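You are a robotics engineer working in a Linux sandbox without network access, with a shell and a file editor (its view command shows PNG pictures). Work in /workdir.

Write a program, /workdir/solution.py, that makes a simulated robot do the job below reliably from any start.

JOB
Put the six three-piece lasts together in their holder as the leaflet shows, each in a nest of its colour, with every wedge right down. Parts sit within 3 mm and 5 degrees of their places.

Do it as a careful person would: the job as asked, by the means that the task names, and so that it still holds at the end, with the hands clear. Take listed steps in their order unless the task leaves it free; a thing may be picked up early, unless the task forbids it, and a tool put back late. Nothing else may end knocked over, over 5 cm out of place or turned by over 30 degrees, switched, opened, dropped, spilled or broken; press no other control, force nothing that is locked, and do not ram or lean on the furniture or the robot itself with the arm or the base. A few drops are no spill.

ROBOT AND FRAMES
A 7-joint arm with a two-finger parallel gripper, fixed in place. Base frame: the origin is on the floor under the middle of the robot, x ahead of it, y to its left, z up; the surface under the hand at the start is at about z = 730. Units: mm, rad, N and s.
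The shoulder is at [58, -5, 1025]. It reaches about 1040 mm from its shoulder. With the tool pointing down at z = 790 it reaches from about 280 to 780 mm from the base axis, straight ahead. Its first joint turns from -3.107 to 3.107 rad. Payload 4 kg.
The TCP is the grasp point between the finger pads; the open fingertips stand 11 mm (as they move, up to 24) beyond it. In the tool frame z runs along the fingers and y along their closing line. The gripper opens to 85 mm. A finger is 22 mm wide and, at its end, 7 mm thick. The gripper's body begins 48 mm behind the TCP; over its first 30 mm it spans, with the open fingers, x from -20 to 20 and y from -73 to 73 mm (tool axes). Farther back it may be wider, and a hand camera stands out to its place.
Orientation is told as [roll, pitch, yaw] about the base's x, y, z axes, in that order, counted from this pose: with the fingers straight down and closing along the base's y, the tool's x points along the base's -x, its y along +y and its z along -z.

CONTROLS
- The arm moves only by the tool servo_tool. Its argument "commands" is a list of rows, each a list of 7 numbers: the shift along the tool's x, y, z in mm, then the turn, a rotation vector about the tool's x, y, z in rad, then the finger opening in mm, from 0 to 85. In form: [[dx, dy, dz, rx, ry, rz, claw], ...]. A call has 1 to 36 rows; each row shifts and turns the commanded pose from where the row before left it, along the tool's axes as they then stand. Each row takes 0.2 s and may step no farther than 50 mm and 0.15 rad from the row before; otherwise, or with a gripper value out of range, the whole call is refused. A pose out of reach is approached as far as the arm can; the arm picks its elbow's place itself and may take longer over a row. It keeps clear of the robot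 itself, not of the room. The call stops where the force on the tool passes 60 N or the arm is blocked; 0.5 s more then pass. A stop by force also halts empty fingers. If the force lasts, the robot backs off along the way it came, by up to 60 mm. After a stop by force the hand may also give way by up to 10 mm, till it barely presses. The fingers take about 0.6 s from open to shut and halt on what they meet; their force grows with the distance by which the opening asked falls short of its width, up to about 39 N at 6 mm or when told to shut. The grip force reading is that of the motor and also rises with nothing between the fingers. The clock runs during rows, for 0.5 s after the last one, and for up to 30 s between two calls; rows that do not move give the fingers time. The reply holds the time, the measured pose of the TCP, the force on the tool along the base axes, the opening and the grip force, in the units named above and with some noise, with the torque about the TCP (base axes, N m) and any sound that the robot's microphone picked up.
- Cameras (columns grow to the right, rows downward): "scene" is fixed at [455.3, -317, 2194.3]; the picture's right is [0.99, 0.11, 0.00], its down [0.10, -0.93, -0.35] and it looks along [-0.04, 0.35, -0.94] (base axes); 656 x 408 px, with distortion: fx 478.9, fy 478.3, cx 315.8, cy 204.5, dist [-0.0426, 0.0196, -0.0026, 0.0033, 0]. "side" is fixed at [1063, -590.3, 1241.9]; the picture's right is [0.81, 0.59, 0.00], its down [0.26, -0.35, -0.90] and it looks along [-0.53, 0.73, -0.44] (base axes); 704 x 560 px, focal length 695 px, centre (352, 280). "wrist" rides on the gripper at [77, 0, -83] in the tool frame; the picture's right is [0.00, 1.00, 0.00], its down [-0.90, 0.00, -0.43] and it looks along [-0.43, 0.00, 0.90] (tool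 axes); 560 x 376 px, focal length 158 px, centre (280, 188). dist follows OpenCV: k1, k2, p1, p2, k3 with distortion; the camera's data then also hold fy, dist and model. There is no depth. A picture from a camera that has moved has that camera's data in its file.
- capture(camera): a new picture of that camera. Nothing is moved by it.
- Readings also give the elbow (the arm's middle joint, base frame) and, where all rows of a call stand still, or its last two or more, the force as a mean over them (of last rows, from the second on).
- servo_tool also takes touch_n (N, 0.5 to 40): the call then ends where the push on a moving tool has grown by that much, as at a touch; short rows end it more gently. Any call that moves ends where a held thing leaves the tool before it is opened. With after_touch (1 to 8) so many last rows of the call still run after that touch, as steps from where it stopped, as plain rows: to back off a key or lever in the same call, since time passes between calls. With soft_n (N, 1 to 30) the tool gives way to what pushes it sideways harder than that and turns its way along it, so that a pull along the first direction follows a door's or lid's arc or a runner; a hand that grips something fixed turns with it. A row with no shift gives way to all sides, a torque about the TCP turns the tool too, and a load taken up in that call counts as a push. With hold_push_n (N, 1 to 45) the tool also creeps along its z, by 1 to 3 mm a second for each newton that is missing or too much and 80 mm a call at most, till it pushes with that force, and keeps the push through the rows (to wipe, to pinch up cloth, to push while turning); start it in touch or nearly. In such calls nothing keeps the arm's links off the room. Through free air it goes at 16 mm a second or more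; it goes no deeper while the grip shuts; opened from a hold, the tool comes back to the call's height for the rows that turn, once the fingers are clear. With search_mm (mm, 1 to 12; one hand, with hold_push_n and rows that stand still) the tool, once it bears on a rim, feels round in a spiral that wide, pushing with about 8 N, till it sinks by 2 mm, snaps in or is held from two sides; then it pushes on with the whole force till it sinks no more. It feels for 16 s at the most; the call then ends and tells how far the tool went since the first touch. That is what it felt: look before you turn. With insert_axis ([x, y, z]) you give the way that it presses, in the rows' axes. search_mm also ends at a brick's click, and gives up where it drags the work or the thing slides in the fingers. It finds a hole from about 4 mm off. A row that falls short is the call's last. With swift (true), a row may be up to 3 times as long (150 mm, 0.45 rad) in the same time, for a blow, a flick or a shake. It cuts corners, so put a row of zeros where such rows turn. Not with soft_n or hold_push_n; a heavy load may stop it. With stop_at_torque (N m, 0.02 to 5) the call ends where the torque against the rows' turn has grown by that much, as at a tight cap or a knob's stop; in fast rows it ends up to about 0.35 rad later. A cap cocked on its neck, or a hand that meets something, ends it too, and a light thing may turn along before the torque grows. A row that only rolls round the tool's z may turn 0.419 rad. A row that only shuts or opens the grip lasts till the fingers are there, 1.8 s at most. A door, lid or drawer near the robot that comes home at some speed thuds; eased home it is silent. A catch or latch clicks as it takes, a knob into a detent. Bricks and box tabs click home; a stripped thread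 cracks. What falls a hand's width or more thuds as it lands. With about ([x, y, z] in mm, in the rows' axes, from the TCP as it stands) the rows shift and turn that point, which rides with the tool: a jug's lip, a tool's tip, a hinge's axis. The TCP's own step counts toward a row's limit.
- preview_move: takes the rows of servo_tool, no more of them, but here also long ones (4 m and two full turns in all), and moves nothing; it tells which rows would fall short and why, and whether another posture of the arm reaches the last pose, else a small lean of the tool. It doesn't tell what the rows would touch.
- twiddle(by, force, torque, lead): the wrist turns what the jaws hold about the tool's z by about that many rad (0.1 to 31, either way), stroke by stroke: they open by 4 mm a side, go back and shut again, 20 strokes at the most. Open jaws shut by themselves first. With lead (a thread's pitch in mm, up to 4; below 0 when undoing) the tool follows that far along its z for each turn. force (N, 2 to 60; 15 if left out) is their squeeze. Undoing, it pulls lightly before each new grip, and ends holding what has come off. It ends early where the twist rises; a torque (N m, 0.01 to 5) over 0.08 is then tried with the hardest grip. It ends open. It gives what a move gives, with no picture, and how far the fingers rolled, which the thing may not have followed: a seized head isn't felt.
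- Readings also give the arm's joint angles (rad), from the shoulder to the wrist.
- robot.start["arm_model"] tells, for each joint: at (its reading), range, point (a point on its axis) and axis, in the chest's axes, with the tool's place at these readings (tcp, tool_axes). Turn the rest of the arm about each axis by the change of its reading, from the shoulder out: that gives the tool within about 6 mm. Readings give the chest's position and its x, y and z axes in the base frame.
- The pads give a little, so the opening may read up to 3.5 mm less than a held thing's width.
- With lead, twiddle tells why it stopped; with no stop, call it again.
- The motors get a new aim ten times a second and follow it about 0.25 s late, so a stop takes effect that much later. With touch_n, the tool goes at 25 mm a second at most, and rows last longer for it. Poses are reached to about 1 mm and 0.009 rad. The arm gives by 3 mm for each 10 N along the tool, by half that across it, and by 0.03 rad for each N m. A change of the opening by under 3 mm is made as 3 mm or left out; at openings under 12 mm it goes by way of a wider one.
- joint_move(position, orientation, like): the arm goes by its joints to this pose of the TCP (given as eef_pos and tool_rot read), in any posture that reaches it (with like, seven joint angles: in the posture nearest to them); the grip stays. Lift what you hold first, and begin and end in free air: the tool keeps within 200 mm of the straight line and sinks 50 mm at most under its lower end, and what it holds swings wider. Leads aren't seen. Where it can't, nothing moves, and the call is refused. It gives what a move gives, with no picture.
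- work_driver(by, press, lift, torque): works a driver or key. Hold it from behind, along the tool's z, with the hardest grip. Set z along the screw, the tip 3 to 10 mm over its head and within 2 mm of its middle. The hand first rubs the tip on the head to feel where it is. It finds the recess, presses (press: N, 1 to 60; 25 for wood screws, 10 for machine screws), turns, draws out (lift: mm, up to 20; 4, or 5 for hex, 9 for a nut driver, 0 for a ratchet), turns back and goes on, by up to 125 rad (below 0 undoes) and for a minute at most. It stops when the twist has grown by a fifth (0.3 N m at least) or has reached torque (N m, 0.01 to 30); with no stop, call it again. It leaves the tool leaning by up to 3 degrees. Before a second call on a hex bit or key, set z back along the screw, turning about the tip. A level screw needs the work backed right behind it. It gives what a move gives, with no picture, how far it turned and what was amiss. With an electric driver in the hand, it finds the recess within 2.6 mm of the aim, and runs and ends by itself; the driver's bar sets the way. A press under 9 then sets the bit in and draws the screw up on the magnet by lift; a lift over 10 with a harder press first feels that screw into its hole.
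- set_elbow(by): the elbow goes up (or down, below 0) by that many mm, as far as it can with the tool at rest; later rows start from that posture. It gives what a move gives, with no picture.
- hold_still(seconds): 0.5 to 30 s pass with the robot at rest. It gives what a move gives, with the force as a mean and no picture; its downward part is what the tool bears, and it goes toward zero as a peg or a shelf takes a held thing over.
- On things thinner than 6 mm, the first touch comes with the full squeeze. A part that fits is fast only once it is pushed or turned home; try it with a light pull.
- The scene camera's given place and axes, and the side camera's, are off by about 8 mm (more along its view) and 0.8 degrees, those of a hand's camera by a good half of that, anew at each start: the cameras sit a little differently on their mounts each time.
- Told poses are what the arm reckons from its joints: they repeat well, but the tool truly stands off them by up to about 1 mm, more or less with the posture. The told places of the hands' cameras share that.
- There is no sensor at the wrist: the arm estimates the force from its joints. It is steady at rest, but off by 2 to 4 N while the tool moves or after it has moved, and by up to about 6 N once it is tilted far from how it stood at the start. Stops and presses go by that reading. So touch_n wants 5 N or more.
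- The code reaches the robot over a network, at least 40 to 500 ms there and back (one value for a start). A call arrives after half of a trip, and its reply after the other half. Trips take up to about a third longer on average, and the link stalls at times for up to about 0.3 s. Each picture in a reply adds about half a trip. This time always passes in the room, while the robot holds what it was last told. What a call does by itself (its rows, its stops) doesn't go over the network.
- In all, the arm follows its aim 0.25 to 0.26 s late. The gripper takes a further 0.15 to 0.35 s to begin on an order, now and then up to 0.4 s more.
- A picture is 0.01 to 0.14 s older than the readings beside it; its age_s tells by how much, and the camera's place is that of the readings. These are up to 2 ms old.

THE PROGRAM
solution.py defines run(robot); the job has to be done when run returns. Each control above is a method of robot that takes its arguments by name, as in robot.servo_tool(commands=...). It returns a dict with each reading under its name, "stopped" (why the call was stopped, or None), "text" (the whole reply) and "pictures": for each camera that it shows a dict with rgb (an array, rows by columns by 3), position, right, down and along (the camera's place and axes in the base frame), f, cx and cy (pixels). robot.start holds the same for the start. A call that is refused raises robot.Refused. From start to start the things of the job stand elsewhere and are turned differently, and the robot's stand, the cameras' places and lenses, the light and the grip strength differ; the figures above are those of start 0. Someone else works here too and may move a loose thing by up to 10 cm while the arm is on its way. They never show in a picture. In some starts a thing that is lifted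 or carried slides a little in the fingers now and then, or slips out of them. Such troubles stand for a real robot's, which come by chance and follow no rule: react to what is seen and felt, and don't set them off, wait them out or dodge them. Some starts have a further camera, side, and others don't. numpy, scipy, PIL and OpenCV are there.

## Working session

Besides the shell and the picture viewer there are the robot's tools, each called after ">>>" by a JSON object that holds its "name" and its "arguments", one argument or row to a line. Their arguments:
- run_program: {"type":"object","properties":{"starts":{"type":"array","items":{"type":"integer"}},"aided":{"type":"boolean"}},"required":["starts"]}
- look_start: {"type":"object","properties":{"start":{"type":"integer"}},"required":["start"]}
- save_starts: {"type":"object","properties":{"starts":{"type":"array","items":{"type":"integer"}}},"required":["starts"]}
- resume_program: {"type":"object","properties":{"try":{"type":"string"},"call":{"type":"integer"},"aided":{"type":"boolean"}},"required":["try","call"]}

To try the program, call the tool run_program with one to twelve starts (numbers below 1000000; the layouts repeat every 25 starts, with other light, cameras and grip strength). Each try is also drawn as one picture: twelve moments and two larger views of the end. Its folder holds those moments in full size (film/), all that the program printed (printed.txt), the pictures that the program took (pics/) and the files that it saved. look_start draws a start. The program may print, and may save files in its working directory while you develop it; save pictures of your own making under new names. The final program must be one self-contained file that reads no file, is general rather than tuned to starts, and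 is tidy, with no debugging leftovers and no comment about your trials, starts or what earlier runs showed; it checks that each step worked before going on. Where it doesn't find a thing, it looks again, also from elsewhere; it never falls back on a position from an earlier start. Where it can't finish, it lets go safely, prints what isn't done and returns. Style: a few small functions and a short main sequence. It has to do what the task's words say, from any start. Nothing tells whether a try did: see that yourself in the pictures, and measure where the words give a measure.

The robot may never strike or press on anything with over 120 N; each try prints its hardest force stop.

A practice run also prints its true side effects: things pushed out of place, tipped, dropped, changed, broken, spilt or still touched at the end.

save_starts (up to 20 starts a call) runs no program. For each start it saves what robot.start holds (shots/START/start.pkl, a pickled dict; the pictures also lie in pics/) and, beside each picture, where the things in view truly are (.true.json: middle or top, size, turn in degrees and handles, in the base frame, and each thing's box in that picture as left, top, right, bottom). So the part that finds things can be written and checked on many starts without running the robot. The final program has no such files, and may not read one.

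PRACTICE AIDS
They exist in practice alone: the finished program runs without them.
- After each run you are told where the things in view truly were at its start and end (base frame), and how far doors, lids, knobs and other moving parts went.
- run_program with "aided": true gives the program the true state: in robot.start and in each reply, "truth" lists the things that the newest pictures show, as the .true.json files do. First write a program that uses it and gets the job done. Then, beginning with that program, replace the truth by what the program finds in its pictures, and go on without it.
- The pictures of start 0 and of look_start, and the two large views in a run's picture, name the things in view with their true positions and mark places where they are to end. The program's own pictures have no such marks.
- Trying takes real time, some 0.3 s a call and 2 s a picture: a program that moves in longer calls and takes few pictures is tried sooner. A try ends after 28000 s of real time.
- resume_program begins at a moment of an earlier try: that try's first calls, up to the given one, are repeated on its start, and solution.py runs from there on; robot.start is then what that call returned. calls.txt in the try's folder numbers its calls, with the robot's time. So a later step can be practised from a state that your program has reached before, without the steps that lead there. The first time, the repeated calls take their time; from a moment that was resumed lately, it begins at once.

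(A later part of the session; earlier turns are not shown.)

```bash
cd /workdir; cat src/30_view.py src/35_find.py
```

```text
# ---------------------------------------------------------------- pictures

TINTS = np.array([(-0.7, 1, -0.3), (0.3, 0.7, -1), (-0.7, -0.3, 1)], "f4")  # of the log colours
BRIGHTNESS = (0, 40, 120, 190, 225, 250)
LEAST_TINT = ((0.36, 0.28, 0.34, 0.35, 0.22, 0.1), (0.6, 0.6, 0.72, 0.68, 0.36, 0.09), (0.22, 0.15, 0.24, 0.24, 0.17, 0.1))


def paint_of(rgb):
    """For each pixel and colour, how sure it is (0 to 1) that the pixel shows that paint. Highlights are paler."""
    tints, brightness = np.log(rgb + 10) @ TINTS.T, rgb.max(-1)
    least = np.stack([np.interp(brightness, BRIGHTNESS, row) for row in LEAST_TINT], -1)
    hue_fits = (rgb + [4, 0, 0])[..., [1, 0, 2]] >= brightness[..., None]
    return (np.clip(2 * tints / least - 1.5, 0, 1) * hue_fits).astype("f4")


class View:
    """A picture with the pose of its camera (x right, y down, z ahead)."""

    def __init__(self, picture, mount=np.eye(4)):
        axes = np.stack([picture["right"], picture["down"], picture["along"]], 1)
        self.told = frame(picture["position"], Rotation.from_matrix(axes).as_matrix())
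        self.camera = self.told @ mount
        self.rgb = np.asarray(picture["rgb"], "f4")
        self.f, self.middle = picture["f"], np.array([picture["cx"], picture["cy"]]) - 0.5
        self.tints = np.log(self.rgb + 10) @ TINTS.T
        self.paint = paint_of(cv2.GaussianBlur(self.rgb, (0, 0), 0.6))
        self.tool, self.claw = None, None

    def pixels(self, local):
        return local[..., :2] / np.maximum(local[..., 2:], 1) * self.f + self.middle

    def project(self, points):
        return self.pixels(carry(inv(self.camera), points))

    def cover(self, solids, margin=0):
        """A mask of the convex solids, each given by its points."""
        mask = np.zeros(self.rgb.shape[:2], "u1")
        for points in solids:
            local = carry(inv(self.camera), points)
            local = local[local[:, 2] > 8]
            if len(local) > 2:
                cv2.fillConvexPoly(mask, cv2.convexHull(np.round(self.pixels(local)).astype("i4")), 1)
        return cv2.dilate(mask, np.ones((2 * margin + 1,) * 2, "u1")) > 0

    @cached_property
    def hand(self):
        """A mask of the fingers, their links and the palm."""
        pad, finger, knuckle = (corners(*box) for box in hand_boxes(self.claw)[:3])
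        link = np.r_[knuckle, corners((-20, 4, -76), (20, 74, -70))]
        solids = [solid * [1, side, 1] for solid in (pad, finger, link) for side in (1, -1)]
        return self.cover([carry(self.tool, solid) for solid in solids + [corners((-38, -38, -66), (30, 38, -57))]], 2)

    def bodies(self):
        """Like paint, but the bright places that a patch of paint bends round count as its highlights."""
        hulls = np.zeros((3, *self.rgb.shape[:2]), "u1")
        for colour, hull in enumerate(hulls):
            patches = cv2.morphologyEx((self.paint[..., colour] > 0.5).astype("u1"), cv2.MORPH_OPEN, np.ones((5, 5), "u1"))
            for patch in cv2.findContours(patches, cv2.RETR_EXTERNAL, cv2.CHAIN_APPROX_SIMPLE)[0]:
                cv2.fillConvexPoly(hull, cv2.convexHull(patch), 1)
        pale = (self.rgb.min(2) > 140) & (self.paint.max(2) < 0.9)
        return np.maximum(self.paint, np.moveaxis(hulls * pale, 0, 2) * np.float32(0.9))

    def slopes(self, local, normals):
        """How far image points move along their normals for each mm that they move in the camera's frame."""
        return np.c_[normals, -(normals * local[:, :2]).sum(1) / local[:, 2]] * self.f / local[:, 2:]


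def look_up(image, pixels, outside=0):
    i, j = np.moveaxis(np.round(pixels).astype(int), -1, 0)
    inside = (i > 2) & (j > 2) & (i < image.shape[1] - 3) & (j < image.shape[0] - 3)
    return np.where(inside, image[j * inside, i * inside], outside)


def profiles(image, pixels, normals, steps):
    """The image's values across an edge: one row for each pixel, one column for each step."""
    across = pixels[:, None] + normals[:, None] * steps[:, None]
    along = (normals[:, ::-1] * [1, -1])[:, None]
    return sum(cv2.remap(image, (across + side * along).astype("f4"), None, cv2.INTER_LINEAR,
                         borderMode=cv2.BORDER_REPLICATE) for side in (-0.8, 0, 0.8)) / 3


def find_edges(view, pixels, normals, outline, colour, reach):
    """How far (px) from each pixel an edge is seen within its reach, and how sure that is."""
    rows, reach = np.arange(len(pixels)), np.maximum(reach, 1.5)[:, None]
    span = np.ceil(reach.max()) + 2
    steps = np.arange(-span, span + 0.1, 0.5)
    rgb, paint = (profiles(image, pixels, normals, steps) for image in (view.rgb, view.paint))
    paint, logs, steps = paint[..., colour], np.log(rgb + 10), steps[4:-4]
    contrast = norm(logs[:, 2:-6] - logs[:, 6:-2], axis=2)
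    contrast = np.clip((contrast - 0.06) / (contrast + 0.2), 0, 1)
    leaves_paint = np.clip(paint[:, :-8] - paint[:, 8:], 0, 1)
    strength = contrast * np.where(outline[:, None], 0.2 + leaves_paint, 0.6)
    best = (strength * np.exp(-(steps / reach) ** 2) * (np.abs(steps) <= reach)).argmax(1)
    change = unit((rgb[:, 8:] - rgb[:, :-8])[rows, best])
    slope = np.einsum("ijk,ik->ij", rgb[:, 5:-3] - rgb[:, 3:-5], change)
    peak = np.where(np.abs(steps - steps[best, None]) <= 1, slope, -np.inf).argmax(1)
    mass = np.maximum(slope - 0.3 * slope[rows, peak, None], 0) * (np.abs(steps - steps[peak, None]) <= 1) + 1e-9
    return mass @ steps / mass.sum(1), np.minimum(2 * strength[rows, best], 1)


class Fit:
    """Gathers what the edges of a thing say about its shift and its turn about a point, and about the camera's."""

    def __init__(self, about, reach):
        self.about, self.reach, self.rows, self.misses = about, reach, [], []
        self.found, self.shown, self.whole = np.zeros(2), np.zeros(2), 0.0  # px of creases and of outline

    def add(self, view, contour, colour, hidden):
        """Adds the contour's points that are not hidden, by themselves or by the hand."""
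        clear = ~look_up(view.hand, view.pixels(contour[0]), True)
        self.whole += contour[3][clear].sum()
        local, normals, outline, length = (a[clear & ~hidden] for a in contour)
        if len(local) == 0:
            return
        slopes = view.slopes(local, normals)
        miss, sure = find_edges(view, view.pixels(local), normals, outline, colour, self.reach * norm(slopes, axis=1))
        pull, lever = slopes @ view.camera[:3, :3].T, carry(view.camera, local) - self.about
        off = miss / np.maximum(norm(slopes, axis=1), 1)
        weight = np.sqrt(sure * length / 3 / (1 + (off / (0.3 * self.reach)) ** 2))
        self.rows.append(np.c_[pull, np.cross(lever, pull), -slopes, -np.cross(local, slopes)] * weight[:, None])
        self.misses.append(miss * weight)
        self.found += np.bincount(outline, sure * length * np.exp(-off ** 2), 2)
        self.shown += np.bincount(outline, length, 2)

    def step(self, trust, moved):
        """The next step. The rows of trust weigh all that has been moved against the edges."""
        count = len(moved)
        rows = np.vstack([np.diag(np.resize([0.2, 0.2, 0.2, 4, 4, 4], count)), trust] + [r[:, :count] for r in self.rows])
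        return np.linalg.solve(rows.T @ rows, rows.T @ np.concatenate([0 * moved, -trust @ moved] + self.misses))

    @property
    def match(self):
        return self.found @ (0.5, 1) / max(self.shown @ (0.5, 1), 30)


def rim_contour(view, holder, nest):
    """Both edges of a rim where they are seen steeply, in the form of Shape.contour."""
    line, tangents = rim_line(nest)
    local, tangents = carry(inv(view.camera) @ holder, line), tangents @ holder[:3, :3].T @ view.camera[:3, :3]
    keep = (unit(local) @ view.camera[2, :3] < -0.6) & (local[:, 2] > 30)
    local, tangents = np.r_[local[keep], local[keep]], np.r_[tangents[keep], -tangents[keep]]
    aside = unit(np.cross(tangents, local))
    return local + RIM_RADIUS * aside, unit(aside[:, :2]), np.ones(len(local), bool), np.full(len(local), 3.0)


def fit_holder(views, holder, pieces, reaches, trust):
    """Fits the holder's pose to the rims in pictures. If trust has twelve columns, the cameras are
    moved on their mount as well. Gives the holder, the change of the mount and the match."""
    masks = [view.cover([piece.outer for piece in pieces], 1) for view in views]
    cameras, moved = [view.camera for view in views], np.zeros(trust.shape[1])
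    for reach in reaches:
        fit = Fit(holder[:3, 3], reach)
        for (view, mask), nest in product(zip(views, masks), range(6)):
            contour = rim_contour(view, holder, nest)
            fit.add(view, contour, nest // 2, look_up(mask, view.pixels(contour[0]), True))
        step = fit.step(trust, moved)
        holder, moved = nudge(step[:6], fit.about) @ holder, moved + step
        mount = nudge(np.r_[moved, np.zeros(6)][6:12])
        for view, camera in zip(views, cameras):
            view.camera = camera @ mount
    return holder, mount, fit.match


# ---------------------------------------------------------------- finding the pieces

def entry(rays, planes):
    """How many of its lengths each ray from the origin runs till it enters a convex solid."""
    slopes = rays @ planes[:, :3].T + 1e-12
    crossings = -planes[:, 3] / slopes
    near, far = np.where(slopes < 0, crossings, 0).max(1), np.where(slopes > 0, crossings, np.inf).min(1)
    return np.where(near < far, near, np.inf)


def contour_among(view, piece, holder, others):
    """A piece's contour, and which of its points are hidden by other pieces or run along a rim of its colour.
    Where the same paint lies beyond the outline, that counts as a crease."""
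    local, normals, outline, length = piece.shape.contour(inv(view.camera) @ piece.pose, view.f)
    rays, aside = local / local[:, 2:], np.c_[normals, 0 * length] * 2.5 / view.f
    seat = inv(holder) @ view.camera
    toward = (rays + aside) @ seat[:3, :3].T
    on_plate = seat[:3, 3] + toward * (RIM_Z - seat[2, 3]) / np.minimum(toward[:, 2:], -0.01)
    hidden = outline & (rim_points(piece.shape.colour).query(on_plate)[0] < 5.5)
    sight = unit(piece.middle - view.camera[:3, 3])
    for other in others:
        if norm(np.cross(other.middle - view.camera[:3, 3], sight)) < 110:
            planes = other.shape.planes @ inv(other.pose) @ view.camera
            inner, outer = entry(rays - aside, planes), entry(rays + aside, planes)
            hidden |= np.minimum(inner, outer) < local[:, 2] + 3
            outline &= np.isinf(outer) | (other.shape.colour != piece.shape.colour)
    return (local, normals, outline, length), hidden


def good_views(views, spot, count=6):
    near = [view for view in views if norm(spot - view.camera[:3, 3]) < 330
            and carry(inv(view.camera), spot)[2] > 50 and not look_up(view.hand, view.project(spot), True)]
    return sorted(near, key=lambda view: norm(spot - view.camera[:3, 3]))[:count]


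def refine(piece, views, holder, others, reaches, trust=np.zeros((0, 6))):
    """The piece, moved to where its edges meet those in the pictures. The rows of trust weigh
    shifts and turns (about its middle) away from where it was thought to be."""
    piece, moved = Piece(piece.shape, piece.pose), np.zeros(6)
    for reach in reaches:
        fit = Fit(piece.middle, reach)
        for view in views:
            contour, hidden = contour_among(view, piece, holder, others)
            fit.add(view, contour, piece.shape.colour, hidden)
        step = fit.step(trust, moved)
        piece.pose, piece.match, moved = nudge(step, fit.about) @ piece.pose, fit.match, moved + step
        piece.fit = fit
    return piece


CELL, GRID_LOW, GRID_CELLS = 4.0, np.array([-680.0, -380.0, -46.0]), (340, 150, 42)


def carve(views, holder, known, glare):
    """For each colour and cell over the bench, how well the pictures agree that there is such paint,
    other than that of the known pieces. Pixels brighter than the glare hardly speak against it."""
    cells = np.moveaxis(np.indices(GRID_CELLS, "f4"), 0, -1) * CELL + GRID_LOW.astype("f4")
    room = (cells[..., 2] > floor_z(cells[:, :, :1]) + 2) & (cells[..., 2] < 80) & (np.abs(cells[..., 1] + 75) < 225)
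    room &= np.abs(cells[..., 0]) < 600
    points = carry(holder, cells[room]).astype("f4")
    ayes, votes = np.zeros((2, len(points), 3), "f4")
    for view in views:
        near = np.flatnonzero(norm(points - view.camera[:3, 3].astype("f4"), axis=1) < 330)
        pixels = view.project(points[near])
        clear = ~look_up(view.hand | view.cover([piece.outer for piece in known], 1), pixels, True)
        i, j = np.round(pixels[clear]).astype(int).T
        paint = view.bodies()[j, i]
        bare = np.maximum(1 - paint.sum(1), 0) * np.where(view.rgb[j, i].max(1) > glare, 0.05, 1)
        ayes[near[clear]] += paint
        votes[near[clear]] += paint + bare[:, None]  # other paint may merely stand in front
    solid = np.zeros((3, *GRID_CELLS), "f4")
    solid[:, room] = (np.clip((ayes / np.maximum(votes, 2.6 if glare > 255 else 1.8) - 0.6) / 0.3, 0, 1)).T
    return solid


def cell_of(points):
    return np.round((points - GRID_LOW) / CELL).astype(int)


def wipe(solid, outer):
    """Takes a convex body, given by its points in the holder's frame, out of the carved cells."""
    low, high = np.maximum(cell_of(outer.min(0)) - 3, 0), np.minimum(cell_of(outer.max(0)) + 4, GRID_CELLS)
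    cells = np.indices(np.maximum(high - low, 0)).reshape(3, -1).T + low
    planes = ConvexHull(outer).equations
    solid[tuple(cells[((cells * CELL + GRID_LOW) @ planes[:, :3].T + planes[:, 3]).max(1) < 7].T)] = 0


@cache
def postures(shape):
    """Sets of axes for a shape: standing, lying on each side that it can lie on, and leaning anyhow."""
    yaws = turn("z", np.arange(0, 360, 10)[:, None])
    tilts = [(tilt, spin) for tilt in range(20, 181, 20)
             for spin in np.linspace(0, 360, 1 + int(17 * np.sin(np.radians(tilt))), endpoint=False)]
    return ([yaws], [yaws @ shape.resting(down)[:3, :3] for down in shape.sides],
            [turn("ZXZ", [(yaw, *tilt) for tilt in tilts for yaw in range(0, 360, 20)])])


def rough_poses(solid, spot, shape, all_axes, count):
    """The poses (holder's frame) near a spot at which the shape fills the carved cells best."""
    every = len(shape.skin) // 160
    skin, normals = shape.skin[::every] - shape.middle, shape.skin_normals[::every]
    probes, weights = np.r_[skin - 2 * normals, skin + 6 * normals], np.repeat([1, -1], len(skin)) / len(skin)
    shifts = np.array(list(product(range(-16, 17, 4), range(-16, 17, 4), [0]))) + np.r_[spot[:2], 0]
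    shifts[:, 2] = floor_z(shifts)
    strides = np.array([GRID_CELLS[1] * GRID_CELLS[2], GRID_CELLS[2], 1])
    bases, rated = cell_of(shifts) @ strides, []
    for axes in all_axes:
        lift = -UP * ((shape.outer - shape.middle) @ axes[2]).min()
        offsets = np.round((probes @ axes.T + lift) / CELL).astype(int) @ strides
        scores = solid.take(bases[:, None] + offsets, mode="clip") @ weights
        rated.append((scores.max(), frame(shifts[scores.argmax()] + lift - axes @ shape.middle, axes)))
    chosen = []
    for score, pose in sorted(rated, key=lambda pair: -pair[0]):
        if len(chosen) < count and all(np.trace(pose[:3, :3].T @ other[:3, :3]) < 2.55 for _, other in chosen):
            chosen.append((score, pose))
    return chosen


def identify(solid, spot, colour, views, holder, others):
    """The piece that best explains the paint at a spot, without sinking into what it lies on."""
    def fitted(guess, views, reaches):
        piece = refine(guess, views, holder, others, reaches)
        outer = carry(inv(holder), piece.outer)
        piece.match -= 0.04 * max(0, (floor_z(outer, -5) - outer[:, 2]).max() - 3)
        return piece

    views, tried = good_views(views, carry(holder, spot)), []
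    for stage, (each, most) in enumerate(((2, 8), (2, 24), (8, 20))):
        guesses = [(score, Piece(shape, holder @ pose)) for shape in (shape_of(name, colour) for name in NAMES)
                   for axes in postures(shape)[stage] for score, pose in rough_poses(solid, spot, shape, axes, each)]
        guesses.sort(key=lambda pair: -pair[0])
        fits = [fitted(guess, views[:4], (10, 8, 7, 5, 4, 3)) for _, guess in guesses[:most]]
        tried += [fitted(fit, views, (5, 4, 3, 2, 1.5, 1.5)) for fit in sorted(fits, key=lambda fit: -fit.match)[:most // 4 + 1]]
        best = max(tried, key=lambda piece: piece.match)
        if best.match > 0.65:
            break
    return best


def find_pieces(views, holder, known):
    """The pieces that the pictures show besides the known ones. Missing ones are then sought in fainter traces."""
    found = []
    for glare, least_density, least_match in ((np.inf, 0.33, 0.45), (180, 0.15, 0.5)):
        missing = {shape.colour for shape in FULL_SET - Counter(piece.shape for piece in known + found)}
        for colour, solid in enumerate(carve(views, holder, known + found, glare)):
            for _ in range(10 if glare > 255 else 4 * (colour in missing)):
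                density = ndimage.gaussian_filter(solid, 3, truncate=2.5)
                if density.max() < least_density:
                    break
                spot = np.array(np.unravel_index(density.argmax(), GRID_CELLS)) * CELL + GRID_LOW
                piece = identify(solid, spot, colour, views, holder, known + found)
                wipe(solid, spot + corners([-9] * 3, [9] * 3))
                if piece.match > least_match:
                    found.append(piece)
                    wipe(solid, carry(inv(holder), piece.outer))
    return found
```

```bash
cd /workdir; cat src/40_arm.py src/50_grasp.py
```

```text
# ---------------------------------------------------------------- the arm

DOWN = np.diag([-1.0, 1.0, -1.0])
SHOULDER, UPPER_ARM, FOREARM, HAND = np.array([60.0, 0.0, 1025.0]), 421.0, 314.0, 310.0
STRETCH, OPEN = 722.0, 85.0
CAMERA = frame((77, 0, -83), turn("YZ", [-25.5, 90]))  # in the tool's frame
HOME = frame((450, 0, 1050), turn("z", 180) @ DOWN)
CLEAR_Z = HOLDER_Z + 88  # nothing on the bench stands higher


def fingertip(claw):
    """How far the fingertips stand beyond the TCP."""
    return 11 + 53 * (np.sqrt(1 - ((claw / 2 - 4.9) / 57.15) ** 2) - 0.753)


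def hand_boxes(claw):
    """Low and high corners in the tool's frame: pads, fingers, knuckles, linkage, palm, body and cameras."""
    tip, half = fingertip(claw), claw / 2
    finger = np.array([[(-11, half, tip - 25), (11, half + 8, tip)], [(-11, half, tip - 40), (11, half + 14, tip - 25)],
                       [(-20, half, -70), (20, half + 30, tip - 40)]])
    other = np.sort(finger * [1, -1, 1], 1)
    return np.r_[finger, other, [[(-20, -half, -70), (20, half, -48)], [(-20, -74, -100), (20, 74, min(-48, tip - 68))],
                                 [(-55, -38, -125), (98, 38, -85)], [(-40, -46, -172), (78, 46, -125)],
                                 [(-46, -46, -350), (46, 46, -172)]]]


@cache
def hand_corners(claw):
    return np.vstack([corners(*box) for box in hand_boxes(claw)])


def wrist(tool):
    return tool[..., :3, 3] - HAND * tool[..., :3, 2] - SHOULDER


def posture(tool):
    """The joint angles at which the arm holds the tool so, with its elbow up."""
    x, y, z = wrist(tool)
    q1 = np.arctan2(y, x)
    q4 = np.arccos(np.clip((x * x + y * y + z * z - UPPER_ARM ** 2 - FOREARM ** 2) / (2 * UPPER_ARM * FOREARM), -1, 1))
    q2 = np.arctan2(np.hypot(x, y), z) - np.arctan2(FOREARM * np.sin(q4), UPPER_ARM + FOREARM * np.cos(q4))
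    rest = Rotation.from_euler("ZY", [q1, q2 + q4]).as_matrix().T @ tool[:3, :3]
    q5, q6 = -np.arctan2(rest[1, 2], rest[0, 2]), np.arccos(np.clip(rest[2, 2], -1, 1))
    return np.array([q1, q2, 0, q4, q5, q6, np.arctan2(rest[2, 1], rest[2, 0])])


def reachable(tool):
    if not 290 < norm(wrist(tool)) < STRETCH or norm(wrist(tool)[:2]) < 190:
        return False
    q = posture(tool)
    return abs(q[4]) < 1.7 and 0.35 < q[5] < 1.9 and abs(q[6]) < 2.85


def within_reach(tool):
    """The tool, moved toward or away from the arm's axis if its wrist would be too far or too near."""
    out, height = wrist(tool) * [1, 1, 0], wrist(tool)[2]
    near, far = (np.sqrt(max(r * r - height * height, 190 ** 2)) for r in (290, STRETCH + 3))
    return frame(unit(out) * np.clip(norm(out), near, far) - out) @ tool


def upright(tool):
    return nudge(np.r_[0, 0, 0, swing(tool[:3, 2], -UP)], tool[:3, 3]) @ tool


def glide(start, goal, count, extra_turn=0.0):
    """Poses on the straight way to a goal; the tool leans and rolls about its axis evenly."""
    step = np.r_[goal[:3, 3] - start[:3, 3], swing(start[:3, 2], goal[:3, 2])]
    roll = bearing((inv(nudge(step) @ start) @ goal)[:, 0]) + extra_turn
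    return [nudge(share * step, start[:3, 3]) @ start @ frame(axes=turn("z", share * roll))
            for share in np.arange(1, count + 1) / count]


def line(start, goal, step, extra_turn=0.0):
    angle = degrees_between(start, goal)
    count = max(norm(goal[:3, 3] - start[:3, 3]) / step, angle / 7, (abs(extra_turn) - angle) / 6.5, 1)
    return glide(start, goal, int(np.ceil(count)), extra_turn)


def viewpoint(target, distance, roll=0.0, side=0.0):
    """A tool pose in reach from which the hand camera sees the target well clear of the fingers."""
    for lean in (0, -10, 10, -20, 20, 30, -30, 40, 50, 60, 70):
        axes = turn("ZYX", [bearing(target - SHOULDER), -lean, side]) @ turn("z", 180 + roll) @ DOWN
        tool = frame(target - axes @ [70, 0, distance - 83], axes)
        tool = raised(tool, max(0, CLEAR_Z - lowest(tool, OPEN)))
        if reachable(tool):
            return tool
    return None


def lowest(tool, claw, load=np.zeros((0, 3))):
    return carry(tool, np.r_[hand_corners(round(claw)), load])[:, 2].min()


class Arm:
    """Moves the robot, and keeps track of the pose that it was last told to take."""

    def __init__(self, robot):
        self.robot, self.claw, self.mount = robot, OPEN, np.eye(4)
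        self.aim = View(robot.start["pictures"]["wrist"]).told @ inv(CAMERA)
        self.bias = self.aim[:3, 3] - robot.start["eef_pos"]  # of the readings, against the camera's places
        self.read(robot.start)

    def read(self, reply):
        self.tool = frame(reply["eef_pos"] + self.bias, Rotation.from_euler("xyz", reply["tool_rot"]).as_matrix() @ DOWN)
        self.joints, self.width = np.array(reply["joint angles"]), reply["gripper_width"]
        self.force, self.stopped = np.array(reply["force"]), reply["stopped"]

    def look(self):
        view = View(self.robot.capture(camera="wrist")["pictures"]["wrist"], self.mount)
        view.tool, view.claw = view.told @ inv(CAMERA), self.width
        self.bias, self.tool = self.bias + (view.tool - self.tool)[:3, 3] / 8, view.tool
        return view

    def follow(self, poses, **options):
        """Runs through the poses; tells whether it came to the end without a stop."""
        poses = [pose for start, goal in zip([self.aim] + poses, poses) for pose in line(start, goal, 48)]
        for first in range(0, len(poses), 36):
            rows, aim = [], self.aim
            for pose in poses[first:first + 36]:
                step, aim = inv(aim) @ pose, pose
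                rows.append([*step[:3, 3], *Rotation.from_matrix(step[:3, :3]).as_rotvec(), self.claw])
            reply = self.robot.servo_tool(commands=np.array(rows).tolist(), **options)
            if "left the tool" in str(reply["stopped"]):  # the fingers need a moment to shut on nothing
                reply = {**self.robot.hold_still(seconds=1.5), "stopped": reply["stopped"]}
            self.read(reply)
            gap, load = norm((self.tool - aim)[:3, 3]), norm(self.force)
            if self.stopped or gap > 4 + 1.5 * load or degrees_between(self.tool, aim) > 2 + load / 4:
                NOTE("stop", self.stopped, (self.tool - aim)[:3, 3], degrees_between(self.tool, aim), self.force, self.joints) if not options or not self.stopped else 0
                self.aim = self.tool
                return False
            self.aim = glide(aim, self.tool, 4)[0] if gap < 2.5 or load < 3 else aim
        return True

    def move(self, goal, step=40.0, **options):
        return self.follow(line(self.aim, goal, step), **options)

    def grip(self, claw):
        self.claw = float(np.clip(claw, 0, OPEN))
        self.follow([self.aim])

    def way_to(self, goal, load, extra_turn=0.0):
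        """Poses that lead up, over everything on the bench, and down to the goal. The tool makes
        wide turns upright, so that it never comes into line with the forearm."""
        def clear(pose):
            return raised(pose, max(0, CLEAR_Z - lowest(pose, self.width, load)))

        top, above = clear(self.aim), clear(goal)
        way = line(top, above, 36)
        if extra_turn or degrees_between(top, above) > 35 or (len(way) > 2 and min(posture(pose)[5] for pose in way) < 0.5):
            first, last = (within_reach(clear(upright(pose))) for pose in (top, above))
            way = line(top, first, 36) + line(first, last, 36, extra_turn) + line(last, above, 36)
        way = [within_reach(clear(pose)) for pose in way]
        if top[2, 3] > self.aim[2, 3] + 1:
            way = line(self.aim, top, 40) + [top] + way
        if above[2, 3] > goal[2, 3] + 1:
            way += [above] + line(above, goal, 25)
        rolls = np.unwrap([self.joints[6]] + [posture(pose)[6] for pose in way])
        turns = round((rolls[-1] - posture(goal)[6]) / (2 * np.pi))  # the last joint cannot go all round
        return self.way_to(goal, load, 360.0 * turns) if turns and not extra_turn else way + [goal]

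    def unwind(self):
        """Takes the plain posture, elbow up and high over the bench, if there is a way."""
        home = frame(axes=turn("z", bearing(self.aim[:, 3]))) @ HOME
        NOTE("unwind", self.joints)
        self.follow([raised(self.aim, np.clip(1000 - self.aim[2, 3], 0, 100)), frame(home[:3, 3], self.aim[:3, :3])])
        with suppress(self.robot.Refused):
            angles = Rotation.from_matrix(home[:3, :3] @ DOWN).as_euler("xyz")
            self.read(self.robot.joint_move(position=home[:3, 3].tolist(), orientation=angles.tolist(), like=posture(home).tolist()))
            self.aim = self.tool

    def travel(self, goal, load=np.zeros((0, 3))):
        """Tells whether the goal was reached. If the arm is or gets wound up, it starts afresh."""
        if abs(self.joints[2]) > 0.9 and self.joints[1] > 0.3:
            self.read(self.robot.set_elbow(by=150))
            NOTE("elbow", self.joints)
        if abs(self.joints[2]) < 1.2 and self.joints[5] > 0:
            arrived = self.follow(self.way_to(goal, load))
            if arrived or self.stopped:
                return arrived
        self.unwind()
        return self.follow(self.way_to(goal, load))



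# ---------------------------------------------------------------- planning grasps

@dataclass
class Grasp:
    tool: np.ndarray  # in the piece's frame
    width: float
    opening: float
    cost: float


def twistiness(points, between):
    """How steeply the width of the points between two pads falls off if they turn a little, as a tangent."""
    def width(shear):
        across = points @ np.array([shear[0], 1, shear[1]], "f4")
        return np.where(between, across, -99).max(-1) - np.where(between, across, 99).min(-1)

    least = np.min([width(shear) for shear in product((-0.07, 0.07), repeat=2)], 0)
    return 10 * (1 - least / np.maximum(width((0, 0)), 1))


def pad_contacts(skin, between):
    """For each place of the pads: how far out, and where, they meet the skin from either side."""
    for side in (1, -1):
        heights = np.where(between, side * skin[:, 1], -99)
        top = heights.max(1)
        patch = np.exp((heights - top[:, None]) * 2)
        yield top, patch @ skin[:, ::2] / patch.sum(1, keepdims=True)


def grasps_along(shape, axes, centre, by_knob):
    """The sound grasps near a point of the piece with the tool's axes given, the best first."""
    skin, weight = ((shape.skin - centre) @ axes).astype("f4"), (shape.middle - centre) @ axes
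    x, tip = np.array(list(product([0], (5, 6, 7)) if by_knob else product(range(-12, 13, 4), range(2, 22, 2))), "f4").T
    inset = np.minimum(11 - np.abs(skin[:, 0] - x[:, None]), 18 - np.abs(skin[:, 2] - tip[:, None] + 18))
    (right, on_right), (left, on_left) = pad_contacts(skin, inset > 0)
    width, contact, twist = right + left, (on_right + on_left) / 2, twistiness(skin, inset > 0)
    slope = (width - sum(top for top, _ in pad_contacts(skin, inset > 3))) / 6
    cost = 30 * slope + 20 * np.maximum(twist + 0.05, 0) + 0.25 * norm((contact - np.c_[x, tip - 12]) * [1, 0.5], axis=1)
    cost += 0 if by_knob else 0.15 * norm(contact - weight[::2], axis=1)
    for k in np.argsort(cost):
        middle = (right[k] - left[k]) / 2
        opening = 34.0 if by_knob else min(2 * np.abs(skin[:, 1] - middle).max() + 14, OPEN)
        place = np.array([x[k], middle, tip[k] - fingertip(np.clip(width[k], 0, OPEN))])
        if cost[k] < 16 and twist[k] < 0.16 and 12 < width[k] < (17 if by_knob else opening - 7):
            if not touches(skin - place, width[k] + 1, 0)[2:].any():
                yield Grasp(frame(centre + axes @ place, axes), float(width[k]), float(opening), float(cost[k]))


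def touches(points, claw, margin):
    """Which of the hand's boxes hold any of the points (tool's frame)."""
    boxes = hand_boxes(claw)
    points = points[(np.abs(points[:, 0] - 22) < 82) & (np.abs(points[:, 1]) < 80) & (points[:, 2] < 30)]
    return ((points > boxes[:, :1] - margin) & (points < boxes[:, 1:] + margin)).all(2).any(1)


@cache
def grasp_axes(azimuth, slant, pitch):
    """The tool's axes when it closes at an azimuth from the piece's x, at a slant to its sole,
    and leans by a pitch from its top."""
    return turn("ZXY", [azimuth - 90, slant, pitch]) @ DOWN


@cache
def grasps_of(shape, key, by_knob):
    centre = UP * (shape.points[:, 2].max() - 5) if by_knob else shape.middle
    return list(grasps_along(shape, grasp_axes(*key), centre, by_knob))


@cache
def all_round(shape):
    """The azimuths, slants and pitches, from any side, at which the fingers would not twist the piece."""
    closings = [(azimuth, slant) for slant in range(-90, 91, 10)
                for azimuth in range(0, 360, 10 if abs(slant) < 45 else 30 if abs(slant) < 85 else 360)]
    return [(*closing, pitch) for closing in closings if twistiness(shape.outer @ grasp_axes(*closing, 0), True) < 0.12
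            for pitch in range(-180, 180, 10)]


def backed_off(tool, height):
    """The tool, drawn upward along its pads."""
    return frame(unit(UP - tool[:3, 1] * tool[2, 1]) * height) @ tool


def lean_of(tool):
    return np.degrees(np.arccos(np.clip(-tool[2, 2], -1, 1)))


def level(tool):
    """Whether the tool leans no more than it may, with its pads nearly upright."""
    return lean_of(tool) < 67 and abs(tool[2, 1]) < 0.4


def handy(tool):
    return level(tool) and norm(wrist(tool)) < STRETCH + 40


def standing(pose):
    return pose[2, 2] > 0.8


def awkwardness(tool):
    q = np.abs(posture(tool))
    return lean_of(tool) / 10 + 2 * q[4] + 3 * max(q[6] - 2.2, 0) + 20 * abs(tool[2, 1])


class Planner:
    """Finds grasps by which a piece can be taken from among the others and set down where it is wanted."""

    def __init__(self, holder, piece, others, failures=0):
        self.holder, self.piece, self.shape = holder, piece, piece.shape
        self.whim = partial(np.random.default_rng(failures).uniform, 0, 3 * min(failures, 3))  # varies what has failed
        if piece.shape.kind == "wedge" and piece.pose[:2, 1] @ piece.middle[:2] < 0:
            piece.pose = piece.pose @ ABOUT_FACE
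        self.points = np.vstack([carry(other.pose, np.r_[other.shape.skin[::3], other.shape.outer]) for other in others]
                                + [np.zeros((1, 3))])
        self.others = cKDTree(self.points)

    def above_floor(self, tool, grasp):
        hand = carry(inv(self.holder) @ tool, np.r_[hand_corners(round(grasp.width)), hand_corners(round(grasp.opening))])
        floor = floor_z(hand, 6)
        before_leaflet = hand[:, 1] < 150 + 0.45 * np.maximum(hand[:, 2] - 26, 0)
        return (before_leaflet & (hand[:, 2] > np.where(floor == 0, 7, floor + 3))).all()

    def can_use(self, pose, grasp):
        tool = pose @ grasp.tool
        if not (self.above_floor(tool, grasp) and reachable(tool)):
            return False
        if abs(posture(tool)[6] - posture(within_reach(upright(tool)))[6]) > np.pi:
            return False
        if norm(wrist(raised(tool, CLEAR_Z - carry(pose, self.shape.outer)[:, 2].min()))) > STRETCH + 3:
            return False
        near = self.points[self.others.query_ball_point(tool[:3, 3], 330)]
        return not any(touches(carry(inv(backed_off(tool, height)), near), grasp.opening, 2.5).any() for height in (0, 20, 45))

    def options(self, poses, keys, by_knob=False):
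        """The grasps that work with the piece at each of the poses, with their costs, the best first."""
        ways, used = [], set()
        for key in keys:
            tools = [pose @ frame(self.shape.middle, grasp_axes(*key)) for pose in poses]
            if all(map(handy, tools)):
                cost = abs((key[0] + 45) % 90 - 45) / 15 + sum(map(awkwardness, tools)) + self.whim()
                grasps = (grasp for grasp in grasps_of(self.shape, key, by_knob)
                          if all(self.above_floor(pose @ grasp.tool, grasp) for pose in poses))
                ways += [(cost + grasp.cost + grasp.cost ** 2 / 12, key, grasp) for grasp in islice(grasps, 0, 9, 1 if by_knob else 4)]
        for cost, key, grasp in sorted(ways, key=lambda way: way[0]):
            if key not in used and all(self.can_use(pose, grasp) for pose in poses):
                used.add(key)
                yield cost, grasp

    def into_nest(self, pose, nest):
        """The cost and the grasp for setting the piece into its nest: across its width, the camera over the toe."""
        wedge = self.shape.kind == "wedge"
        keys = product(range(-30, 31, 15) if wedge else [0], [0], range(-20, 41, 5))
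        return next(self.options([pose, nest_pose(self.holder, nest)], keys, wedge), None)

    def takes(self, pose):
        if standing(pose):
            return list(islice(self.options([pose], product(range(0, 360, 10), [0], range(-65, 66, 5)), self.shape.kind == "wedge"), 60))
        return list(self.options([pose], all_round(self.shape)))

    def free_spots(self, away):
        """Places on level ground with the most room around them, near the arm and that far from the piece."""
        local = np.array(list(product(range(-480, 481, 20), range(-220, 61, 20), [0])), float)
        local[:, 2] = floor_z(local)
        spots = carry(self.holder, local[(floor_z(local, 50) == floor_z(local, -50)) & (local[:, 2] < -10)])
        room = self.others.query(spots + UP * 25)[0] * (norm(spots - self.piece.middle, axis=1) > away)
        merit = np.minimum(room, 95) - np.maximum(np.abs(norm(spots[:, :2], axis=1) - 570) - 80, 0) / 3
        chosen = []
        for k in np.argsort(-merit):
            if room[k] > 52 and len(chosen) < 5 and all(norm(spots[k] - other) > 60 for other in chosen):
                chosen.append(spots[k])
        return chosen

    def releases(self, takes, rest, loosely):
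        """The best poses over the origin in which to let go of the piece so that it comes to rest as wanted.
        Let go loosely, it may be tipped a little, or be a little above the ground, to leave room for the hand."""
        middle, ways = carry(rest, self.shape.middle), []
        for (cost, grasp), tilt in product(takes, np.radians((0, 10, 20, 30, 40) if loosely else (0,))):
            axis = unit(swing((rest @ grasp.tool)[:3, 2], -UP))
            pose = nudge(np.r_[0, 0, 0, axis * tilt], middle) @ rest
            pose = raised(pose, -carry(pose, self.shape.outer)[:, 2].min())
            tool = pose @ grasp.tool
            gap = loosely * max(0, 5 - min(lowest(tool, grasp.width), lowest(tool, grasp.opening)))
            footing = carry(inv(rest), np.cross(axis, UP) * (1.5 * middle[2] * np.tan(tilt) + gap))
            if level(tool) and gap < 14 and (self.shape.planes @ np.r_[footing, 1]).max() < (1 if tilt or gap else np.inf):
                ways.append((cost + 13 * tilt + gap / 2 + lean_of(tool) / 10, grasp, raised(pose, gap)))
        return sorted(ways, key=lambda way: way[0])[:60]

    def placings(self, takes, down, away, loosely):
        """Ways to leave the piece on a free spot with a side down: grasp, pose of release and pose of rest."""
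        ways, used, rest = [], set(), self.shape.resting(np.array(down))
        releases = self.releases(takes, rest, loosely)
        for key in product(map(tuple, self.free_spots(away)), range(-180, 180, 30)):
            spot, yaw = key
            place, room = frame(spot, turn("z", bearing(spot) - 90 + yaw)), self.others.query(spot + UP * 25)[0]
            extra = abs(yaw) / 50 * standing(rest) + loosely * max(110 - room, 0) / 5 + self.whim()
            ways += [(cost + extra + awkwardness(tool), key, grasp, place @ pose, place @ rest)
                     for cost, grasp, pose in releases if handy(tool := place @ pose @ grasp.tool)]
        for _, key, grasp, pose, at_rest in sorted(ways, key=lambda way: way[0]):
            if key not in used and self.can_use(pose, grasp):
                used.add(key)
                yield grasp, pose, at_rest

    def onto_feet(self, pose, nest, away):
        ways = self.placings(self.takes(pose), -UP, away, not standing(pose))
        return next((way[:2] for way in ways if nest is None or self.into_nest(way[2], nest)), None)

    def via_free_spot(self, nest):
        """A grasp, and a pose on a free spot from which the piece can go on to a nest; with no nest, one out of the
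        way. A piece that cannot be stood up from where it lies is first laid on its cut face, or in a better place."""
        pose, away = self.piece.pose, 120 if nest is None else 0
        way = self.onto_feet(pose, nest, away)
        if way or standing(pose):
            return way
        takes = self.takes(pose)
        sides = {"toe": [(0, -1, TAPER)], "heel": [(0, 1, TAPER)], "wedge": [(0, 1, -TAPER), (0, -1, -TAPER)]}[self.shape.kind]
        ways = (way for down in sides + [-pose[2, :3]] for way in islice(self.placings(takes, down, away, True), 12))
        return next((way[:2] for way in ways if nest is None or self.onto_feet(way[2], nest, 0)), None)
```

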